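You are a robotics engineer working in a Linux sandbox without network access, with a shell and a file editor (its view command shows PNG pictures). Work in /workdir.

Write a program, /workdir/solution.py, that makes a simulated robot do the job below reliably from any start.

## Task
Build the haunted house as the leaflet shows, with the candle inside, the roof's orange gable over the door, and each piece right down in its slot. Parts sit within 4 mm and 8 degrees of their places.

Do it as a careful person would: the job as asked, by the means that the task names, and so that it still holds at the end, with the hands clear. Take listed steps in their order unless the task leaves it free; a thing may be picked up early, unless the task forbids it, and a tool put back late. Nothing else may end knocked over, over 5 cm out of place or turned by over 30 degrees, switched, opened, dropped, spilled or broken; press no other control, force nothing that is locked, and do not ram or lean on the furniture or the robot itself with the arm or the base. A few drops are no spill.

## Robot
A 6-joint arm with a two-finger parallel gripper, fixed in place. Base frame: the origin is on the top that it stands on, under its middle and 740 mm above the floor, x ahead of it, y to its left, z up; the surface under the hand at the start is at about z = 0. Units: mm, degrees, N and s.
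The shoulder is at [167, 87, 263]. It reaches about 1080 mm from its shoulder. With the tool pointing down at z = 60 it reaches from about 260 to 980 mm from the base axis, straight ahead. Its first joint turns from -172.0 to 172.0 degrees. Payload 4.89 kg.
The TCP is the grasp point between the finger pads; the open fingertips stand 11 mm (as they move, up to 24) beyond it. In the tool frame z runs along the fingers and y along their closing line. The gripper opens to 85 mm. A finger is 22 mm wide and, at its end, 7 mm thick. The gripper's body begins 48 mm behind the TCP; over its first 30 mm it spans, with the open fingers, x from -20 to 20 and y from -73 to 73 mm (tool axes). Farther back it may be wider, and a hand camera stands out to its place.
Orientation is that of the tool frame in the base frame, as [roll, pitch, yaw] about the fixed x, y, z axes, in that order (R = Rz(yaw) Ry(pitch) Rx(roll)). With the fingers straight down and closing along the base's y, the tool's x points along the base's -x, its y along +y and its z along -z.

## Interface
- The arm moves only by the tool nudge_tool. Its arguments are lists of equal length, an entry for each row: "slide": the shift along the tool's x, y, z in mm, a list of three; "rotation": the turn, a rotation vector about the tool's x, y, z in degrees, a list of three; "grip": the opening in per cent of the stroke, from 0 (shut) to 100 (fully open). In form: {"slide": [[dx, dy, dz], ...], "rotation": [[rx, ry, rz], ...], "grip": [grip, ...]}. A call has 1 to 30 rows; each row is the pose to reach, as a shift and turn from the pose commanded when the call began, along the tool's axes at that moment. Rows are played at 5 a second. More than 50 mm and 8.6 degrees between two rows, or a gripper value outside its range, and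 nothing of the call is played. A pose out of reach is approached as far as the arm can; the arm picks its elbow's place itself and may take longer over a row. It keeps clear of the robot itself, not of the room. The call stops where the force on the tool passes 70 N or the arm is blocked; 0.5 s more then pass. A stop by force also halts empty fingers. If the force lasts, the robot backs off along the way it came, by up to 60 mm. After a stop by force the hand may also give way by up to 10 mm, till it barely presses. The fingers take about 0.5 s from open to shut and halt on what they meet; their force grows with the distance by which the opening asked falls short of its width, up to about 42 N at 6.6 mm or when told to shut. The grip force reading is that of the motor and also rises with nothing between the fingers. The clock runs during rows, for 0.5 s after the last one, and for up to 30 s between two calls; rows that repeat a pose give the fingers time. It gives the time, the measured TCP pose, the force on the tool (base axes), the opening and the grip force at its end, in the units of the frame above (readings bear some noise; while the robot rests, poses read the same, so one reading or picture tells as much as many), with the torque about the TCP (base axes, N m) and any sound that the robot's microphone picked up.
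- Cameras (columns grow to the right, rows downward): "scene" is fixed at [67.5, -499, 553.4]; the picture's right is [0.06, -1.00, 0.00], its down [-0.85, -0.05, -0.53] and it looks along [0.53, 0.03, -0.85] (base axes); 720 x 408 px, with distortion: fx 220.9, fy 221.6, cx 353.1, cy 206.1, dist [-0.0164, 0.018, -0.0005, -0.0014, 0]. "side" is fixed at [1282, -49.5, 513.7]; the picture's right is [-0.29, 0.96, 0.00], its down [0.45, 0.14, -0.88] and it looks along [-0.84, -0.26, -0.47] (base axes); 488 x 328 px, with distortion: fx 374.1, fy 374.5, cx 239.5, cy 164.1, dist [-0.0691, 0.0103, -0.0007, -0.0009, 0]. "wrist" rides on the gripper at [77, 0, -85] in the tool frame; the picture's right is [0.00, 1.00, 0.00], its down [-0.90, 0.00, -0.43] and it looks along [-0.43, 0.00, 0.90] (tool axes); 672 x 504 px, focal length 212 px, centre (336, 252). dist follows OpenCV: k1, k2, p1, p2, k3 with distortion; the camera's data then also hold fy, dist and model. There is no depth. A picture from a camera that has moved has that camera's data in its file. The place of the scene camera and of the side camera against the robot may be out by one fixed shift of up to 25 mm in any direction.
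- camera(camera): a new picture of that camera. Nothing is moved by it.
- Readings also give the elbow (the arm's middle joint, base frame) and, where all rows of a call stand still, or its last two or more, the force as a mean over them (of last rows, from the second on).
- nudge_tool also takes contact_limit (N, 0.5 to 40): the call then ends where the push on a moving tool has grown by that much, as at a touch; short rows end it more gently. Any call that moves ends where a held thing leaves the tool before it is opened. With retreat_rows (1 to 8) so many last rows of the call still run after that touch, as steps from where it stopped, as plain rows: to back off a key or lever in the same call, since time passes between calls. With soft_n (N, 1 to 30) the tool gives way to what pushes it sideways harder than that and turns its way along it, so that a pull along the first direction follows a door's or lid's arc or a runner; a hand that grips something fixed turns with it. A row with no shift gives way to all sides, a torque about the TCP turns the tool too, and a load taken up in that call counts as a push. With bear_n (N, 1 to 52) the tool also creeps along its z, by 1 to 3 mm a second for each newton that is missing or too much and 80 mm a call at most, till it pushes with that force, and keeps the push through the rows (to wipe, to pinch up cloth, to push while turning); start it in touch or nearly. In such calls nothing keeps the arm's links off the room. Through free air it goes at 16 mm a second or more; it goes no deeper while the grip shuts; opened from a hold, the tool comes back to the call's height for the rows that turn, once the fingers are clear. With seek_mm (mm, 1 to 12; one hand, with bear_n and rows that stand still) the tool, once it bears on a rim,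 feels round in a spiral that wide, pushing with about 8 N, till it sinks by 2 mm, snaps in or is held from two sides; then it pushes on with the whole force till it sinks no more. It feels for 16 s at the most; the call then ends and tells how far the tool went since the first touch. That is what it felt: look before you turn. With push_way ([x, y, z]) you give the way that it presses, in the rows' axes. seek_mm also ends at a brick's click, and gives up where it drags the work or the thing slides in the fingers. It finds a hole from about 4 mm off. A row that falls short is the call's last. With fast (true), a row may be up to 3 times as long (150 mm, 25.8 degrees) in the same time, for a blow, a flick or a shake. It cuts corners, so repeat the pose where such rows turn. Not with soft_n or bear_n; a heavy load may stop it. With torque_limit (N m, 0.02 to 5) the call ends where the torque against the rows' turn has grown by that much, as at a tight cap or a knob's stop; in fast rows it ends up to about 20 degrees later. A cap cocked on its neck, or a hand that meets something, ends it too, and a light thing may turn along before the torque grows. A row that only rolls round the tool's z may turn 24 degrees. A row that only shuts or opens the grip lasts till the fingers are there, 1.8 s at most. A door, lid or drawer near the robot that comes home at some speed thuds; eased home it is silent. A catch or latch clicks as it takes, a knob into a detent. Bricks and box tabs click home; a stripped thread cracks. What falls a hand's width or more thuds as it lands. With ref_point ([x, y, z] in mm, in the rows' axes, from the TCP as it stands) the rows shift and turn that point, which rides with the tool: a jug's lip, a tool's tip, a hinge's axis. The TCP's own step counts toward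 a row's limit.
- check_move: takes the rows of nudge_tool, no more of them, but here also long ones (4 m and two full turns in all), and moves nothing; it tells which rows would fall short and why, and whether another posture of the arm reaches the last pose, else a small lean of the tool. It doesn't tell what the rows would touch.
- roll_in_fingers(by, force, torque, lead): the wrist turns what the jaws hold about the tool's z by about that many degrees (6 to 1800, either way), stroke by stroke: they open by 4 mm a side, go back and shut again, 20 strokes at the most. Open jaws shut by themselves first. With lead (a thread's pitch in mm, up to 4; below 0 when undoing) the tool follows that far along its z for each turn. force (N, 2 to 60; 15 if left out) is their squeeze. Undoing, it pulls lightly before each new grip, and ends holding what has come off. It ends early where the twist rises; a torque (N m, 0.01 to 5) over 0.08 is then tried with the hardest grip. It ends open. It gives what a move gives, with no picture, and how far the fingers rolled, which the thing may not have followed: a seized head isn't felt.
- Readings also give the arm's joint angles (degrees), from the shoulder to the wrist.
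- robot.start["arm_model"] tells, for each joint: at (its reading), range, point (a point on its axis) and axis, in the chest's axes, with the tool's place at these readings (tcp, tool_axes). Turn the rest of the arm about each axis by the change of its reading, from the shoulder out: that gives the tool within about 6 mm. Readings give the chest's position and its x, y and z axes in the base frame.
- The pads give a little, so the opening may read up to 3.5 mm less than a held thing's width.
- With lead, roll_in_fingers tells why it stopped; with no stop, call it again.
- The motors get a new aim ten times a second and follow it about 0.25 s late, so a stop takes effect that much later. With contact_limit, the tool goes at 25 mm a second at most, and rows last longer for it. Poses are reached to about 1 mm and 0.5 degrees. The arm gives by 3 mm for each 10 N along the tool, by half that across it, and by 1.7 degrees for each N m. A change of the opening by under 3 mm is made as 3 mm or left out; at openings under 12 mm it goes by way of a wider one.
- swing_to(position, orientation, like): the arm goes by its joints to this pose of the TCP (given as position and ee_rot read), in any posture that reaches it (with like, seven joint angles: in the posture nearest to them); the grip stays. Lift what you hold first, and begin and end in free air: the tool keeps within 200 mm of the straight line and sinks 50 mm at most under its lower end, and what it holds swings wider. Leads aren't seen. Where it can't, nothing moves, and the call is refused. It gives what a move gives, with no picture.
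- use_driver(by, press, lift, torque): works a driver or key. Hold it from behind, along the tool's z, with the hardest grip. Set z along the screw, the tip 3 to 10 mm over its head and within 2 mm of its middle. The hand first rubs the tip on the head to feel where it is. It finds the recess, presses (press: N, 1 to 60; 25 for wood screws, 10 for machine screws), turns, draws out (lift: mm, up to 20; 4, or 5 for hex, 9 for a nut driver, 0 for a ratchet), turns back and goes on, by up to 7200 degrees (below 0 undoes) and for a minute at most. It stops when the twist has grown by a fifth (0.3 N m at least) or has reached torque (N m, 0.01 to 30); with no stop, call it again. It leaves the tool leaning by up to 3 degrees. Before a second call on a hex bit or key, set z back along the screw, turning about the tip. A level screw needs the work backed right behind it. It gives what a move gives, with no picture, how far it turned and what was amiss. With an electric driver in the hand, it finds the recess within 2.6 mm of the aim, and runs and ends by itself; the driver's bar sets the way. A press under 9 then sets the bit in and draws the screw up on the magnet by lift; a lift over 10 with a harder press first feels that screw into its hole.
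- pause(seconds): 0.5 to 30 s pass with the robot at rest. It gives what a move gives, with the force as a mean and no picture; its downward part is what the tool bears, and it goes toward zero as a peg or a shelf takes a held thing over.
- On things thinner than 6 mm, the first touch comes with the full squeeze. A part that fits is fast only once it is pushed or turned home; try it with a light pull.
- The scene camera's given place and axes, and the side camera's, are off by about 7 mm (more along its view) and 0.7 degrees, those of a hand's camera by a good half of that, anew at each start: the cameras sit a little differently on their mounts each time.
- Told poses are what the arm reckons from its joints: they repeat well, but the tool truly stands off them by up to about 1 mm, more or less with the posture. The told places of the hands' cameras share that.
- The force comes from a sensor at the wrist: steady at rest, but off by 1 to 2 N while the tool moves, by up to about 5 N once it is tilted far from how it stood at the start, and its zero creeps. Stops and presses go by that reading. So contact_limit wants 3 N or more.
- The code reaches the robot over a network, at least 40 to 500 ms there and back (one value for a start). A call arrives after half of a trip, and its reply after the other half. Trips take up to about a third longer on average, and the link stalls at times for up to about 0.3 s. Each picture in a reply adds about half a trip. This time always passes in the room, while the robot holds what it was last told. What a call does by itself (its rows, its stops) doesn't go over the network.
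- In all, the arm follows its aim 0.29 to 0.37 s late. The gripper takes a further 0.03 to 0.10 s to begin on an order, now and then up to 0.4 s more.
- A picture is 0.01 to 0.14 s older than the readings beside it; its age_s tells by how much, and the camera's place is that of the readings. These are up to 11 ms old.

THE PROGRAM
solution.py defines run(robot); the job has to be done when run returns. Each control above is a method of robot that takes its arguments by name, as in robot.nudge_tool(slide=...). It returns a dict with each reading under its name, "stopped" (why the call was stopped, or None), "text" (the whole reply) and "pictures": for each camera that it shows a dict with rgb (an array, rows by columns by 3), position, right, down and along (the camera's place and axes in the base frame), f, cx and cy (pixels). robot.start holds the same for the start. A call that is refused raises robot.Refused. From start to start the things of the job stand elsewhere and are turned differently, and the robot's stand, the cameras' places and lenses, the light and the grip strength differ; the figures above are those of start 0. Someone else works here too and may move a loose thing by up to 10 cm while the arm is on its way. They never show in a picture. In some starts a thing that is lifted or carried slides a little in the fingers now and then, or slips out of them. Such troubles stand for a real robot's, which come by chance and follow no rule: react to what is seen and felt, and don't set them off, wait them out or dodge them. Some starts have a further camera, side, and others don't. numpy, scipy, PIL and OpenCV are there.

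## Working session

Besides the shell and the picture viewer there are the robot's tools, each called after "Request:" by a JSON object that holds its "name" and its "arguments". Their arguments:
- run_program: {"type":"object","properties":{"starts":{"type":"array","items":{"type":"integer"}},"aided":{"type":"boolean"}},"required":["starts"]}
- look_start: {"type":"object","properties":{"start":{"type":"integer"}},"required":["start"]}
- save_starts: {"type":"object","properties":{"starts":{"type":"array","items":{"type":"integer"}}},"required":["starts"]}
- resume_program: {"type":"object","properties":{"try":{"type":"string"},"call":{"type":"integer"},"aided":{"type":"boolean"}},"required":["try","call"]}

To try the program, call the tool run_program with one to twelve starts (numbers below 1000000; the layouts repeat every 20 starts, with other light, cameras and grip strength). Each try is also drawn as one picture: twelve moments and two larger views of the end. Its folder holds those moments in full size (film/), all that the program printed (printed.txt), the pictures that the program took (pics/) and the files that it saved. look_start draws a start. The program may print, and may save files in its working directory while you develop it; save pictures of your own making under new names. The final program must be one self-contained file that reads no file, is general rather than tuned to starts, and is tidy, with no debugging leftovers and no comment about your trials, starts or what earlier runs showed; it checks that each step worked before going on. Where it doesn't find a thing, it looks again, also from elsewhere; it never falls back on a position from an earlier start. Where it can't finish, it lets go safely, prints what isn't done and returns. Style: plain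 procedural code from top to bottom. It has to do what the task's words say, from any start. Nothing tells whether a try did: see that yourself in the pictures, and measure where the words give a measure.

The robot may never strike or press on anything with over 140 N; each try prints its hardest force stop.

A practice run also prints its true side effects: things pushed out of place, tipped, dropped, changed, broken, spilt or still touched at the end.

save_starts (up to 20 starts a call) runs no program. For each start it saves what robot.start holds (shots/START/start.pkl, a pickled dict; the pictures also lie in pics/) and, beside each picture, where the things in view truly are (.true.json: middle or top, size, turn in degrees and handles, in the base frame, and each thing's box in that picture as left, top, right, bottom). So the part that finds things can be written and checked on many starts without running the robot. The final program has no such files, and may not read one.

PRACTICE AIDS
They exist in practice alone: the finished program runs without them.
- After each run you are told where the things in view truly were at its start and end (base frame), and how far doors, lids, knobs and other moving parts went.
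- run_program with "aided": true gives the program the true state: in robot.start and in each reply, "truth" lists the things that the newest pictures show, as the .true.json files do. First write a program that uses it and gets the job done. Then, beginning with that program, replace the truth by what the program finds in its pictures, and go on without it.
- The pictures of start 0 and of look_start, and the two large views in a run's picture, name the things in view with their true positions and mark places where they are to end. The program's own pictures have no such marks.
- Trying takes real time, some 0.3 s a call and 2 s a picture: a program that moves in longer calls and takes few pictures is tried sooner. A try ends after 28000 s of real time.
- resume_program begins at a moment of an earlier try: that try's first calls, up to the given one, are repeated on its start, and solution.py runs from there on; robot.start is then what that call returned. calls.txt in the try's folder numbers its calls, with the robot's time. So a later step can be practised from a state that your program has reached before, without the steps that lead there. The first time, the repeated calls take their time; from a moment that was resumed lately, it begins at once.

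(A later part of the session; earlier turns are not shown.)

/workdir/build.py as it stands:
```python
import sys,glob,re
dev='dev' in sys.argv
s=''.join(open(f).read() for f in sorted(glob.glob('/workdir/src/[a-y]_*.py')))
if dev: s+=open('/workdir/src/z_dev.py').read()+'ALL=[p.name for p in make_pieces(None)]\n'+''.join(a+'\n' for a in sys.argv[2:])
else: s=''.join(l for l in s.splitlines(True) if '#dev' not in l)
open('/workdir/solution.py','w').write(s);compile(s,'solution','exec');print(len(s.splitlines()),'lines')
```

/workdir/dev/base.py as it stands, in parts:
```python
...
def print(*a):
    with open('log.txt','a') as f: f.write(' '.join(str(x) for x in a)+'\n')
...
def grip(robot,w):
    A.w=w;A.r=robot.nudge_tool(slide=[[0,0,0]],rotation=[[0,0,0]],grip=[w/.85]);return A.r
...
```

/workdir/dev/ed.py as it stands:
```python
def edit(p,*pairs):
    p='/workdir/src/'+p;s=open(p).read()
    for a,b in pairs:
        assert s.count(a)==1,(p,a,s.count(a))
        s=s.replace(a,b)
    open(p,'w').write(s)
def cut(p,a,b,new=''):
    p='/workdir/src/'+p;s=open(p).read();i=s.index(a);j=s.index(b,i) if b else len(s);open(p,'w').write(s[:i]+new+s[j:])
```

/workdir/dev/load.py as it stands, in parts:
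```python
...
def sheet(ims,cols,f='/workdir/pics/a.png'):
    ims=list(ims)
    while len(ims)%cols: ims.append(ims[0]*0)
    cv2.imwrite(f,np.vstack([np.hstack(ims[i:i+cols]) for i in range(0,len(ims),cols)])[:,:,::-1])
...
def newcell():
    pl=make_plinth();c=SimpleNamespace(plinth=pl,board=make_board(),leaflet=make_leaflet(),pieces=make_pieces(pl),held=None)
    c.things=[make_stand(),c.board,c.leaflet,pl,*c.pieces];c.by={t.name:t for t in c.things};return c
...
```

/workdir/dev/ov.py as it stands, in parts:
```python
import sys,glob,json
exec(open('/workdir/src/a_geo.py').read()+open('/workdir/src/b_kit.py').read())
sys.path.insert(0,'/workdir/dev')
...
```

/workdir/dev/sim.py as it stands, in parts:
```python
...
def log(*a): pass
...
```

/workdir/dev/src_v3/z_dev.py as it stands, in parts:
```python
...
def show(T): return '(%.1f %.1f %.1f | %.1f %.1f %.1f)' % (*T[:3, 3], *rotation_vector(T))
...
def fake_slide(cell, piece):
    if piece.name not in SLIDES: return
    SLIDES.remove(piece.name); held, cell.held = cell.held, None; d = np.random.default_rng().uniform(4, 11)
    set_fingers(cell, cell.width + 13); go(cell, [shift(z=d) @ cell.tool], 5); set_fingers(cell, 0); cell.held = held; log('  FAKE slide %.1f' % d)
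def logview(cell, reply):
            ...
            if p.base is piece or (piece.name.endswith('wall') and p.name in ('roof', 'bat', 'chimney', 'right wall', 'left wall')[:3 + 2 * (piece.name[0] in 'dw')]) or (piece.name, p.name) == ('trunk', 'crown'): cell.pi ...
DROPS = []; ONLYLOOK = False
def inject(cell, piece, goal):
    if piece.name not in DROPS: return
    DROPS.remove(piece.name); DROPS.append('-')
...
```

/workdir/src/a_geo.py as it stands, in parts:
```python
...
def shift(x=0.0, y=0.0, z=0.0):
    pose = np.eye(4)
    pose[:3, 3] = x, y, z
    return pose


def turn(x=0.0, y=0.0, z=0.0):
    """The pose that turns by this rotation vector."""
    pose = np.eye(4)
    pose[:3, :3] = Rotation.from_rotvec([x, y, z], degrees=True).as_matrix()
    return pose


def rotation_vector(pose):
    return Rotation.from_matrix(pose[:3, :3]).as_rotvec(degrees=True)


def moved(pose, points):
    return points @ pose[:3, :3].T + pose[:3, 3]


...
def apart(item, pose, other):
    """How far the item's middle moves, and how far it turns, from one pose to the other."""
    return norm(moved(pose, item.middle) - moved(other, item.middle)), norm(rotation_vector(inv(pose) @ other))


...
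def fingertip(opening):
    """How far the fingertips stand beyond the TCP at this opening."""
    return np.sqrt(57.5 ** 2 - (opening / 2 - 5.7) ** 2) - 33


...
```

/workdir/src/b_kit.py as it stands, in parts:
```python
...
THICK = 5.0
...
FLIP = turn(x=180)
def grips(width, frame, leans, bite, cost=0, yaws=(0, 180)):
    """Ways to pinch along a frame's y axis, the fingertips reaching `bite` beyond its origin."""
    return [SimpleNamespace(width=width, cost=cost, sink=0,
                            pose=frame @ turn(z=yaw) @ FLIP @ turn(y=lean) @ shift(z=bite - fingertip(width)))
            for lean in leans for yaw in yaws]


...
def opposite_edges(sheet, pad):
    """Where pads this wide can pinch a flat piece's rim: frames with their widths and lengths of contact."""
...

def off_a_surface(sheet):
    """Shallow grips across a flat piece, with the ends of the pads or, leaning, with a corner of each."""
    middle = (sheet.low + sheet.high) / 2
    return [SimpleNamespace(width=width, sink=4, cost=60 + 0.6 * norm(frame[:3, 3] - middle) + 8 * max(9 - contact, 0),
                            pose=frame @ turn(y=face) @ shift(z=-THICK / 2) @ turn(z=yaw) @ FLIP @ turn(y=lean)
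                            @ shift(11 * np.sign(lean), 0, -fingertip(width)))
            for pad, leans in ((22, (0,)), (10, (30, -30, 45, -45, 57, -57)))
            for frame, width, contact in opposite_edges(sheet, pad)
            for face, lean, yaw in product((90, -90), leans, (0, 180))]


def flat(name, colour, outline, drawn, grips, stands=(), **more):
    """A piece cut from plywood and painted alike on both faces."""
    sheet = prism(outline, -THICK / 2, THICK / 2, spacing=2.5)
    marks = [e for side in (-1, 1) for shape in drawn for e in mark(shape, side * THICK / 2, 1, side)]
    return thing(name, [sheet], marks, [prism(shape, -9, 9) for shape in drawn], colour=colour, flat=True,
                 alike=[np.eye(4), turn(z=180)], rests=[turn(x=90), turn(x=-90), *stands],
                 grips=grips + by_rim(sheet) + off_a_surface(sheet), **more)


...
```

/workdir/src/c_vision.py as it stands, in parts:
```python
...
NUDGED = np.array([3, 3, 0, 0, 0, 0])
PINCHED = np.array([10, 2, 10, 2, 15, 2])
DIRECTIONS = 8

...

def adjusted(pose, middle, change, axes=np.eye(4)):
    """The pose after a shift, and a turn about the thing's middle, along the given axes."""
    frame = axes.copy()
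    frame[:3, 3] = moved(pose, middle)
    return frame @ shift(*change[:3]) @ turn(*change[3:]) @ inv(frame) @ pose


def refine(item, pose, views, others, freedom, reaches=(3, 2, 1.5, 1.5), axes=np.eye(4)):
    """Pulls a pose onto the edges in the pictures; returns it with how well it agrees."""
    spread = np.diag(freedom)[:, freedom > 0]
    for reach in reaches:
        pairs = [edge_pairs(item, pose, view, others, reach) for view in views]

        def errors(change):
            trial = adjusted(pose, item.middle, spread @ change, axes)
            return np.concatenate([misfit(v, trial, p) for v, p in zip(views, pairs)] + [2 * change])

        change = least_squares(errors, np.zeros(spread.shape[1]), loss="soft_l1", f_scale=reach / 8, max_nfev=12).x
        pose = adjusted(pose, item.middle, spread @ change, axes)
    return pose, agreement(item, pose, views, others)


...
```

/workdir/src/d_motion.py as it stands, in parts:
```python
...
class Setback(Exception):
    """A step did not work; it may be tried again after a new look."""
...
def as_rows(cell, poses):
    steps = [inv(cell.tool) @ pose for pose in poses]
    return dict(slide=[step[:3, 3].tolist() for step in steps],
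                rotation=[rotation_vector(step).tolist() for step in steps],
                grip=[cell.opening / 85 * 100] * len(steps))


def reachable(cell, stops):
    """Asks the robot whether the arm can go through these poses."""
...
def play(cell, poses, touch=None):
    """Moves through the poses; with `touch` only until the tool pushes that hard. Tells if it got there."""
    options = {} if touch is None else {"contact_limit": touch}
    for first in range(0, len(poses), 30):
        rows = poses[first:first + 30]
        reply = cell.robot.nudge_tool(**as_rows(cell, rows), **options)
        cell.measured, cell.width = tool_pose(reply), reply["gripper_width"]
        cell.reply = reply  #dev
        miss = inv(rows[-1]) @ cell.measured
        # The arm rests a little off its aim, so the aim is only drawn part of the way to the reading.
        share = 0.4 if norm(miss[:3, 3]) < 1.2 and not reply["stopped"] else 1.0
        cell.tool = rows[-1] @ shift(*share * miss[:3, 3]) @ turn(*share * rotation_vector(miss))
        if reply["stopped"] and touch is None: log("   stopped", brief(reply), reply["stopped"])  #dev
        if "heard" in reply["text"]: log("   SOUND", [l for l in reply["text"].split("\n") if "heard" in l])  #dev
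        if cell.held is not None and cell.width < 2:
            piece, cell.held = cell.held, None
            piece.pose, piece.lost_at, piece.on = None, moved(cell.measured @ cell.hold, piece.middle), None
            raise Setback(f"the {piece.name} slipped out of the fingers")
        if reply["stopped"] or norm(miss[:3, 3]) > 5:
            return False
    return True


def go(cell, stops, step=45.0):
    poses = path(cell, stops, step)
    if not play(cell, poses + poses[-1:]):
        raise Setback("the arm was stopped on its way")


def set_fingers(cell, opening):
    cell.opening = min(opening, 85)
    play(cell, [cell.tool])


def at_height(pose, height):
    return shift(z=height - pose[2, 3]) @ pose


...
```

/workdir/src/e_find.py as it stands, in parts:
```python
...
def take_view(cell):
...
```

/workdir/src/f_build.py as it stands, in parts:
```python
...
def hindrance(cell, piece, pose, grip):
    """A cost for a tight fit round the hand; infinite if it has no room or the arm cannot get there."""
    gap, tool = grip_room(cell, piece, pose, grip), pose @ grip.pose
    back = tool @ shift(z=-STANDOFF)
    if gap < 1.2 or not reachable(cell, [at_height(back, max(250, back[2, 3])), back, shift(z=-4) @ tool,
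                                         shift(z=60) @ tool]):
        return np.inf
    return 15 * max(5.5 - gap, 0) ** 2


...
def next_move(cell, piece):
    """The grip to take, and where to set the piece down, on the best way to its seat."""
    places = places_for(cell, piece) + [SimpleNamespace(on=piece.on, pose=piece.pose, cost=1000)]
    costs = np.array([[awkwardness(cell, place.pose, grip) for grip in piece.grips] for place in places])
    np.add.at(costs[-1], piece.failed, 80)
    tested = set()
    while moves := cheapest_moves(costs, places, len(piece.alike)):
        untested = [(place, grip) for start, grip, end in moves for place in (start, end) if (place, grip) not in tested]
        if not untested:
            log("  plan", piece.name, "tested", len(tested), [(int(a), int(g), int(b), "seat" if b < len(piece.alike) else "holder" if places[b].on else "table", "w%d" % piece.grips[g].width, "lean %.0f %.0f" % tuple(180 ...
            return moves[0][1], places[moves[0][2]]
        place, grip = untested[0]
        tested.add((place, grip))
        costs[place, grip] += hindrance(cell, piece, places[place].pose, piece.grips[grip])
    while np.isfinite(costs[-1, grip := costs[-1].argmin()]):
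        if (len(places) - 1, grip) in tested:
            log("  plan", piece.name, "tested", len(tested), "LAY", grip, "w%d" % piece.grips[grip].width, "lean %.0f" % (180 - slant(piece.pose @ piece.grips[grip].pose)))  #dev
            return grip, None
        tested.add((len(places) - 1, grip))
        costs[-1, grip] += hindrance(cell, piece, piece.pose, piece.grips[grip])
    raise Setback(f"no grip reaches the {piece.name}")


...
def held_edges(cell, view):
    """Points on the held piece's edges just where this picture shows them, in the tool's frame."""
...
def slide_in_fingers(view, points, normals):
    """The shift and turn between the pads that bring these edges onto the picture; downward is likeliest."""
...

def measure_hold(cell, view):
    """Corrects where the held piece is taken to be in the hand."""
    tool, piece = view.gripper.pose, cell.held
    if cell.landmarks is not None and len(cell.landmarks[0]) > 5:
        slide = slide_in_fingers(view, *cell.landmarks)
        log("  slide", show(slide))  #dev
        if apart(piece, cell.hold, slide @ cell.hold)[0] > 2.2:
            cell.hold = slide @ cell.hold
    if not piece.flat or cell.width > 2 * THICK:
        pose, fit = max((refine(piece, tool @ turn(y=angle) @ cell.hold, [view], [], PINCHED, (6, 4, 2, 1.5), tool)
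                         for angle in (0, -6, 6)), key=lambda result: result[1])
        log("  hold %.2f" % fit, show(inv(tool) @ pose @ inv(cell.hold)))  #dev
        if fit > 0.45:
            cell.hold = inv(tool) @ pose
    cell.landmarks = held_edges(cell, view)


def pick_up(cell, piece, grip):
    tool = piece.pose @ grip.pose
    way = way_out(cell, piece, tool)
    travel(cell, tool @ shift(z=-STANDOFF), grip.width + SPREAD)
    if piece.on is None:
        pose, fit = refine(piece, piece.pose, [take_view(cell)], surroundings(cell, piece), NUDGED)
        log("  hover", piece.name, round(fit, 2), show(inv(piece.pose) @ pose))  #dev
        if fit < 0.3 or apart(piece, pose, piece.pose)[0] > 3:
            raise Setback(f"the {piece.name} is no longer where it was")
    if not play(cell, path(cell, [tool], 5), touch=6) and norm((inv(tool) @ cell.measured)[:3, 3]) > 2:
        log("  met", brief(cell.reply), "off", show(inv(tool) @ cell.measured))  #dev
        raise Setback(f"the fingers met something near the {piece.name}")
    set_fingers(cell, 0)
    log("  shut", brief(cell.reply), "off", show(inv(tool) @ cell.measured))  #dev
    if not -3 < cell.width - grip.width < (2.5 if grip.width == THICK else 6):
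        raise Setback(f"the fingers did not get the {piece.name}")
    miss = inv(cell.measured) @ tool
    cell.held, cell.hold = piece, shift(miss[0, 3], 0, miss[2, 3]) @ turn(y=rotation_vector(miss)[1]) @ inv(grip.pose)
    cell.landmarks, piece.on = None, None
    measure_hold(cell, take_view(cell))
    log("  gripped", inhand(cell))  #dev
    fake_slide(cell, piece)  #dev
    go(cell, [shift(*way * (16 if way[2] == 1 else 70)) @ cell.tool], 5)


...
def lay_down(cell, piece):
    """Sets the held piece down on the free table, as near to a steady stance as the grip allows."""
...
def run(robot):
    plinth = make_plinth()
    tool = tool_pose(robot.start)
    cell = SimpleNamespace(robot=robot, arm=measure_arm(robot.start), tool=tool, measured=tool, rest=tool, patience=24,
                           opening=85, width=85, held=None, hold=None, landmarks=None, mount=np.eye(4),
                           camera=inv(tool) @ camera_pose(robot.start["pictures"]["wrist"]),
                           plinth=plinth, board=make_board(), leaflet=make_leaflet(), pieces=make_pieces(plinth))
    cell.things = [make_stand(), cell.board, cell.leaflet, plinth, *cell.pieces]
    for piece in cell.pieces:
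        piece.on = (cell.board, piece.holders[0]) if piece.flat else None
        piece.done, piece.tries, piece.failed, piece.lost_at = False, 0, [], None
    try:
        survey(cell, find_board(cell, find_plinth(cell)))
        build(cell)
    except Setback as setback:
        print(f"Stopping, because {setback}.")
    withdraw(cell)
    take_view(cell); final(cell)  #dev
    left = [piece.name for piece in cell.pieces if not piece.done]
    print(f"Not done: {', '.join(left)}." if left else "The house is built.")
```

```bash
cd /workdir && python - <<'E'
exec(open('dev/ed.py').read())
edit('d_motion.py',('''    steps = [inv(cell.tool) @ pose for pose in poses]
    return dict(slide=[step[:3, 3].tolist() for step in steps],
                rotation=[rotation_vector(step).tolist() for step in steps],
''','''    """The rows for these poses; turns are counted on past half a circle."""
    steps, turns = [inv(cell.tool) @ pose for pose in poses], [np.zeros(3)]
    for step in steps:
        short = rotation_vector(step)
        long = short * (1 - 360 / max(norm(short), 1e-9))
        turns.append(long if norm(short) > 10 and norm(long - turns[-1]) < norm(short - turns[-1]) else short)
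    return dict(slide=[step[:3, 3].tolist() for step in steps], rotation=np.array(turns[1:]).tolist(),
'''),
('''        if cell.held is not None and cell.width < 2:''','''        if norm(miss[:3, 3]) > 5 and not reply["stopped"]: log("   MISS", show(miss), reply["text"][:300].replace("\\n", " "))  #dev
        if cell.held is not None and cell.width < cell.opening + 2:'''))
cut('b_kit.py','def off_a_surface(','def flat(',
'''def off_a_surface(sheet):
    """Shallow grips across a flat piece, with the ends of the pads or, leaning, with a corner of each."""
    ways = []
    for pad, leans in ((22, (0,)), (10, (30, -30, 45, -45, 57, -57))):
        for frame, width, contact in opposite_edges(sheet, pad):
            square = abs(frame[:3, 1]).max() > 0.999 and contact > 5
            cost = 60 + 0.6 * norm(frame[:3, 3] - (sheet.low + sheet.high) / 2) + 8 * max(9 - contact, 0)
            for face, lean, yaw in product((90, -90), leans if square or pad == 22 or contact == 9 else (), (0, 180)):
                pose = (frame @ turn(y=face) @ shift(z=-THICK / 2) @ turn(z=yaw) @ FLIP @ turn(y=lean)
                        @ shift(11 * np.sign(lean), 0, -fingertip(width)))
                ways.append(SimpleNamespace(width=width, sink=4, cost=cost + 100 * (not square), exact=square, pose=pose))
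    return ways


''')
edit('b_kit.py',("cost=cost, sink=0,\n","cost=cost, sink=0, exact=True,\n"))
edit('f_build.py',('''    np.add.at(costs[-1], piece.failed, 80)
''','''    costs[np.ix_([place.on is not None for place in places], [not grip.exact for grip in piece.grips])] = np.inf
    np.add.at(costs[-1], piece.failed, 80)
'''),
('''    if gap < 1.2 or not reachable(cell, [at_height(back, max(250, back[2, 3])), back, shift(z=-4) @ tool,
                                         shift(z=60) @ tool]):''','''    stops = [at_height(back, max(250, back[2, 3])), back, shift(z=-4) @ tool, shift(z=60) @ tool]
    if gap < 1.2 or not (reachable(cell, stops) or reachable(cell, [cell.rest, *stops])):'''),
('''    set_fingers(cell, 0)
    log("  shut"''','''    set_fingers(cell, grip.width - 12 if grip.width > 25 else 0)
    log("  shut"'''),
('''    cell.held, cell.hold = piece, shift(miss[0, 3], 0, miss[2, 3]) @ turn(y=rotation_vector(miss)[1]) @ inv(grip.pose)
    cell.landmarks, piece.on = None, None
    measure_hold(cell, take_view(cell))
''','''    cell.held, cell.hold = piece, shift(miss[0, 3], 0, miss[2, 3]) @ turn(y=rotation_vector(miss)[1]) @ inv(grip.pose)
    cell.as_gripped, piece.on = (cell.hold, *held_edges(cell, take_view(cell))), None
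'''),("held=None, hold=None, landmarks=None,","held=None, hold=None, as_gripped=None,"))
cut('f_build.py','def measure_hold(','def pick_up(',
'''def measure_hold(cell, view):
    """Corrects where the held piece is taken to be in the hand, if it has slid since it was gripped."""
    hold, points, normals = cell.as_gripped
    if len(points) > 5:
        slid = slide_in_fingers(view, points, normals) @ hold
        log("  slide", show(slid @ inv(hold)), len(points))  #dev
        distance, angle = apart(cell.held, hold, slid)
        cell.hold = slid if distance > 2.2 or angle > 3 else hold


''')
edit('c_vision.py',("PINCHED = np.array([10, 2, 10, 2, 15, 2])\n",""),
('''def adjusted(pose, middle, change, axes=np.eye(4)):
    """The pose after a shift, and a turn about the thing's middle, along the given axes."""
    frame = axes.copy()
    frame[:3, 3] = moved(pose, middle)
''','''def adjusted(pose, middle, change):
    """The pose after a shift, and a turn about the thing's middle."""
    frame = shift(*moved(pose, middle))
'''),("reaches=(3, 2, 1.5, 1.5), axes=np.eye(4)):","reaches=(3, 2, 1.5, 1.5)):"),("trial = adjusted(pose, item.middle, spread @ change, axes)","trial = adjusted(pose, item.middle, spread @ change)"),("pose = adjusted(pose, item.middle, spread @ change, axes)","pose = adjusted(pose, item.middle, spread @ change)"))
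edit('z_dev.py',("set_fingers(cell, cell.width + 13); go(cell, [shift(z=d) @ cell.tool], 5); set_fingers(cell, 0)","o = cell.opening; set_fingers(cell, cell.width + 13); go(cell, [shift(z=d) @ cell.tool], 5); set_fingers(cell, o)"))
E
cat > dev/t16.py <<'E'
exec(open('/workdir/dev/sim.py').read())
c=newcell();ims=[]
for n in ('door wall','right wall','bat','trunk','crown','gravestone','ghost','left fence'):
    p=c.by[n];s=p.solids[0];im=np.full((330,330,3),255,'uint8');k=2.1;m=(s.low+s.high)/2
    px=lambda P:np.column_stack([165+k*(P[:,0]-m[0]),165-k*(P[:,2]-m[2])]).round().astype(np.int32)
    cv2.polylines(im,[px(s.corners[:len(s.corners)//2])],True,(0,0,0),2)
    for f,w,ct in opposite_edges(s,10):
        sq=abs(f[:3,1]).max()>0.999 and ct>5
        if sq or ct==9: cv2.polylines(im,[px(moved(f,np.array([[0,-w/2,0],[0,w/2,0]])))],False,(0,0,255) if sq else (255,0,0),1)
    print(n,len(p.grips));ims.append(im)
sheet(ims,4)
E
python dev/t16.py | tr '\n' ' '
```

```text
door wall 1404 right wall 1172 bat 736 trunk 1016 crown 1564 gravestone 752 ghost 736 left fence 776 
```

View /workdir/pics/a.png

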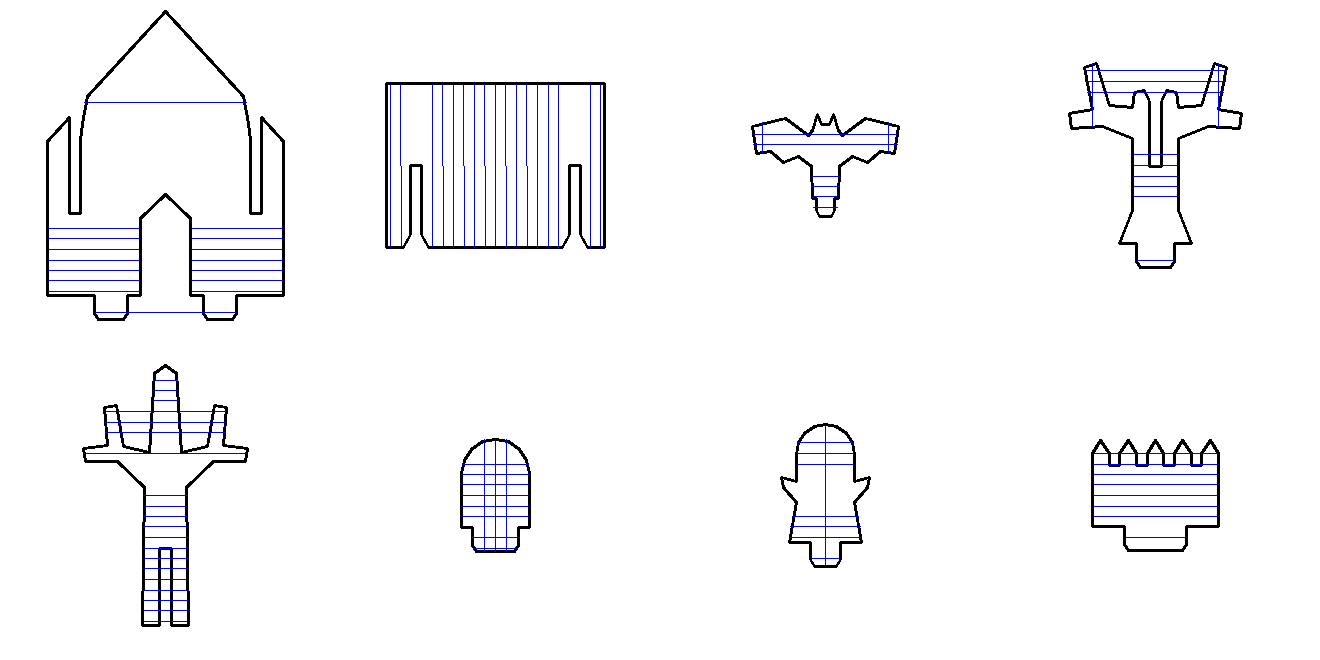

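```bash
cd /workdir && python - <<'E'
exec(open('dev/ed.py').read())
edit('z_dev.py',('''DROPS = []; ONLYLOOK = False
def inject(cell, piece, goal):
''','''DROPS = []; LAYS = []
def inject(cell, piece, goal):
    if piece.name in LAYS:
        LAYS.remove(piece.name); lay_down(cell, piece); piece.lost_at = piece.pose[:3, 3]
        raise Setback(f'the {piece.name} was laid down (practice)')
'''))
E
python build.py dev "LAYS=[n for n in ALL if n not in ('candle','roof','chimney')]"
```

```text
1550 lines
```

Request:
{"name": "run_program", "arguments": {"starts": [72,67], "aided": true}}

```text
start 72: the program ran to its end; ended at 5867 s after 5924 calls; force stops 0; side effects: none; picture: runs/026_start72/film.png
truly, at the start (base frame, mm): house plinth middle [455.0, 25.0, 15.0], turned -135.0 degrees; door wall middle [703.0, 82.0, 80.0], turned -135.0 degrees; window wall middle [805.0, 184.0, 80.0], turned -135.0 degrees; side wall middle [643.0, 142.0, 45.0], turned -135.0 degrees; side wall middle [745.0, 245.0, 45.0], turned -135.0 degrees; flameless candle middle [439.0, 222.0, 30.0], turned 178.0 degrees; house roof middle [343.0, -224.0, 52.0], turned -45.0 degrees; chimney middle [632.0, 312.0, 29.0], turned 107.0 degrees; wooden bat middle [282.0, -91.0, 33.0], turned -135.0 degrees; tree trunk middle [282.0, -332.0, 55.0], turned -135.0 degrees; tree crown middle [218.0, -268.0, 68.0], turned -135.0 degrees; picket fence middle [569.0, 181.0, 33.0], turned -135.0 degrees; picket fence middle [636.0, 248.0, 33.0], turned -135.0 degrees; gravestone middle [699.0, 312.0, 33.0], turned -135.0 degrees; wooden ghost middle [215.0, -158.0, 40.0], turned -135.0 degrees; haunted house leaflet middle [660.0, -180.0, 133.0], turned -135.0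 degrees
truly, at the end (base frame, mm): house plinth middle [455.0, 25.0, 15.0], turned -135.0 degrees; door wall middle [474.0, 63.0, 86.0], turned -135.0 degrees; window wall middle [528.0, 9.0, 86.0], turned -135.0 degrees; side wall middle [471.0, 5.0, 63.0], turned 135.0 degrees; side wall middle [532.0, 66.0, 63.0], turned 135.0 degrees; flameless candle middle [502.0, 36.0, 38.0], turned -168.0 degrees; house roof middle [502.0, 35.0, 130.0], turned -135.0 degrees; chimney middle [528.0, 10.0, 189.0], turned 45.0 degrees; wooden bat middle [304.0, 200.0, 3.0], turned -175.0 degrees; tree trunk middle [424.0, -55.0, 61.0], turned -135.0 degrees; tree crown middle [424.0, -54.0, 86.0], turned -45.0 degrees; picket fence middle [450.0, 343.0, 3.0], turned -75.0 degrees; picket fence middle [636.0, 248.0, 33.0], turned -135.0 degrees; gravestone middle [338.0, 2.0, 39.0], turned 45.0 degrees; wooden ghost middle [306.0, 200.0, 8.0], turned -135.0 degrees; house board middle [470.0, 11.0, 9.0], turned -135.0 degrees
Setback: the door wall was laid down (practice).
Setback: the window wall was laid down (practice).
Setback: the right wall was laid down (practice).
Setback: the left wall was laid down (practice).
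Setback: the bat was laid down (practice).
Setback: the bat was not found.
Setback: the trunk was laid down (practice).
Setback: the crown was laid down (practice).
Setback: the gravestone was laid down (practice).
Setback: the ghost was laid down (practice).
Setback: the fingers did not get the ghost.
Setback: the fingers did not get the ghost.
Setback: the ghost slipped out of the fingers.
Setback: the fingers did not get the ghost.
Setback: the fingers did not get the ghost.
Setback: the fingers did not get the ghost.
Setback: the fingers did not get the ghost.
Setback: the right fence was laid down (practice).
Setback: no grip reaches the right fence.
Setback: no grip reaches the left fence.
The house is built.

start 67: the program ran to its end; ended at 6082 s after 6206 calls; force stops 0; side effects: none; picture: runs/026_start67/film.png
truly, at the start (base frame, mm): house plinth middle [490.0, -254.0, 15.0], turned -180.0 degrees; door wall middle [705.0, -389.0, 80.0], turned 180.0 degrees; window wall middle [850.0, -389.0, 80.0], turned -180.0 degrees; side wall middle [705.0, -304.0, 45.0], turned 180.0 degrees; side wall middle [850.0, -304.0, 45.0], turned 180.0 degrees; flameless candle middle [595.0, -134.0, 32.0], turned -94.0 degrees; house roof middle [255.0, -359.0, 52.0], turned 180.0 degrees; chimney middle [822.0, -53.0, 23.0], turned 87.0 degrees; wooden bat middle [285.0, -214.0, 33.0], turned 180.0 degrees; tree trunk middle [115.0, -384.0, 55.0], turned 180.0 degrees; tree crown middle [115.0, -294.0, 68.0], turned -180.0 degrees; picket fence middle [680.0, -224.0, 33.0], turned 180.0 degrees; picket fence middle [775.0, -224.0, 33.0], turned 180.0 degrees; gravestone middle [865.0, -224.0, 33.0], turned 180.0 degrees; wooden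 ghost middle [190.0, -214.0, 40.0], turned 180.0 degrees; house board middle [490.0, -274.0, 9.0], turned 180.0 degrees
truly, at the end (base frame, mm): house plinth middle [491.0, -254.0, 15.0], turned -180.0 degrees; door wall middle [532.0, -241.0, 86.0], turned 0.0 degrees; window wall middle [532.0, -317.0, 86.0], turned 180.0 degrees; side wall middle [488.0, -278.0, 63.0], turned 90.0 degrees; side wall middle [575.0, -279.0, 63.0], turned -90.0 degrees; flameless candle middle [531.0, -278.0, 38.0], turned -80.0 degrees; house roof middle [532.0, -279.0, 130.0], turned -180.0 degrees; chimney middle [532.0, -315.0, 189.0], turned 0.0 degrees; wooden bat middle [532.0, -239.0, 191.0], turned -180.0 degrees; tree trunk middle [412.0, -289.0, 61.0], turned -180.0 degrees; tree crown middle [413.0, -288.0, 86.0], turned -91.0 degrees; picket fence middle [712.0, -23.0, 3.0], turned 60.0 degrees; picket fence middle [713.0, -25.0, 8.0], turned -121.0 degrees; gravestone middle [391.0, -188.0, 39.0], turned 0.0 degrees; wooden ghost middle [460.0, -24.0, 3.0], turned 88.0 degrees; house board middle [490.0, -274.0, 9.0], turned -180.0 degrees
Setback: the door wall was laid down (practice).
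Setback: the window wall was laid down (practice).
Setback: the window wall would not go down into its place.
Setback: the right wall was laid down (practice).
Setback: the left wall was laid down (practice).
Setback: the fingers did not get the left wall.
Setback: the bat was laid down (practice).
Setback: the trunk was laid down (practice).
Setback: the trunk slipped out of the fingers.
Setback: the crown was laid down (practice).
Setback: the fingers met something near the crown.
Setback: the gravestone was laid down (practice).
Setback: the ghost was laid down (practice).
Setback: the fingers did not get the ghost.
Setback: the fingers did not get the ghost.
Setback: the fingers did not get the ghost.
Setback: the fingers did not get the ghost.
Setback: the fingers did not get the ghost.
Setback: the fingers did not get the ghost.
Setback: the arm was stopped on its way.
Setback: the right fence was not found.
Setback: the arm was stopped on its way.
Setback: the left fence was not found.
The house is built.
```

```bash
cd /workdir && ls && wc -l src/*.py && ls runs | tail -8 && cat build.py && cat dev/lg.sh
```

```text
build.py
dev
pics
runs
shots
show_true.py
solution.py
src
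start0
  213 src/a_geo.py
  197 src/b_kit.py
  294 src/c_vision.py
  195 src/d_motion.py
  243 src/e_find.py
  352 src/f_build.py
   54 src/z_dev.py
 1548 total
024_start62
024_start64
025_start52
025_start60
025_start62
025_start64
026_start67
026_start72
import sys,glob,re
dev='dev' in sys.argv
s=''.join(open(f).read() for f in sorted(glob.glob('/workdir/src/[a-y]_*.py')))
if dev: s+=open('/workdir/src/z_dev.py').read()+'ALL=[p.name for p in make_pieces(None)]\n'+''.join(a+'\n' for a in sys.argv[2:])
else: s=''.join(l for l in s.splitlines(True) if '#dev' not in l)
open('/workdir/solution.py','w').write(s);compile(s,'solution','exec');print(len(s.splitlines()),'lines')
#!/bin/bash
grep -v "  slide\|measured\|update\|gripped ok\|over seat ok\|  hold\|FINAL\|inspect.*True\|^[A-Z ]*$" /workdir/runs/$1*/log.txt | sed 's/ ([-0-9. |]*) err/ err/; s/ off ([-0-9. |]*)//; s/  */ /g' | uniq | cut -c1-${2:-150}
```

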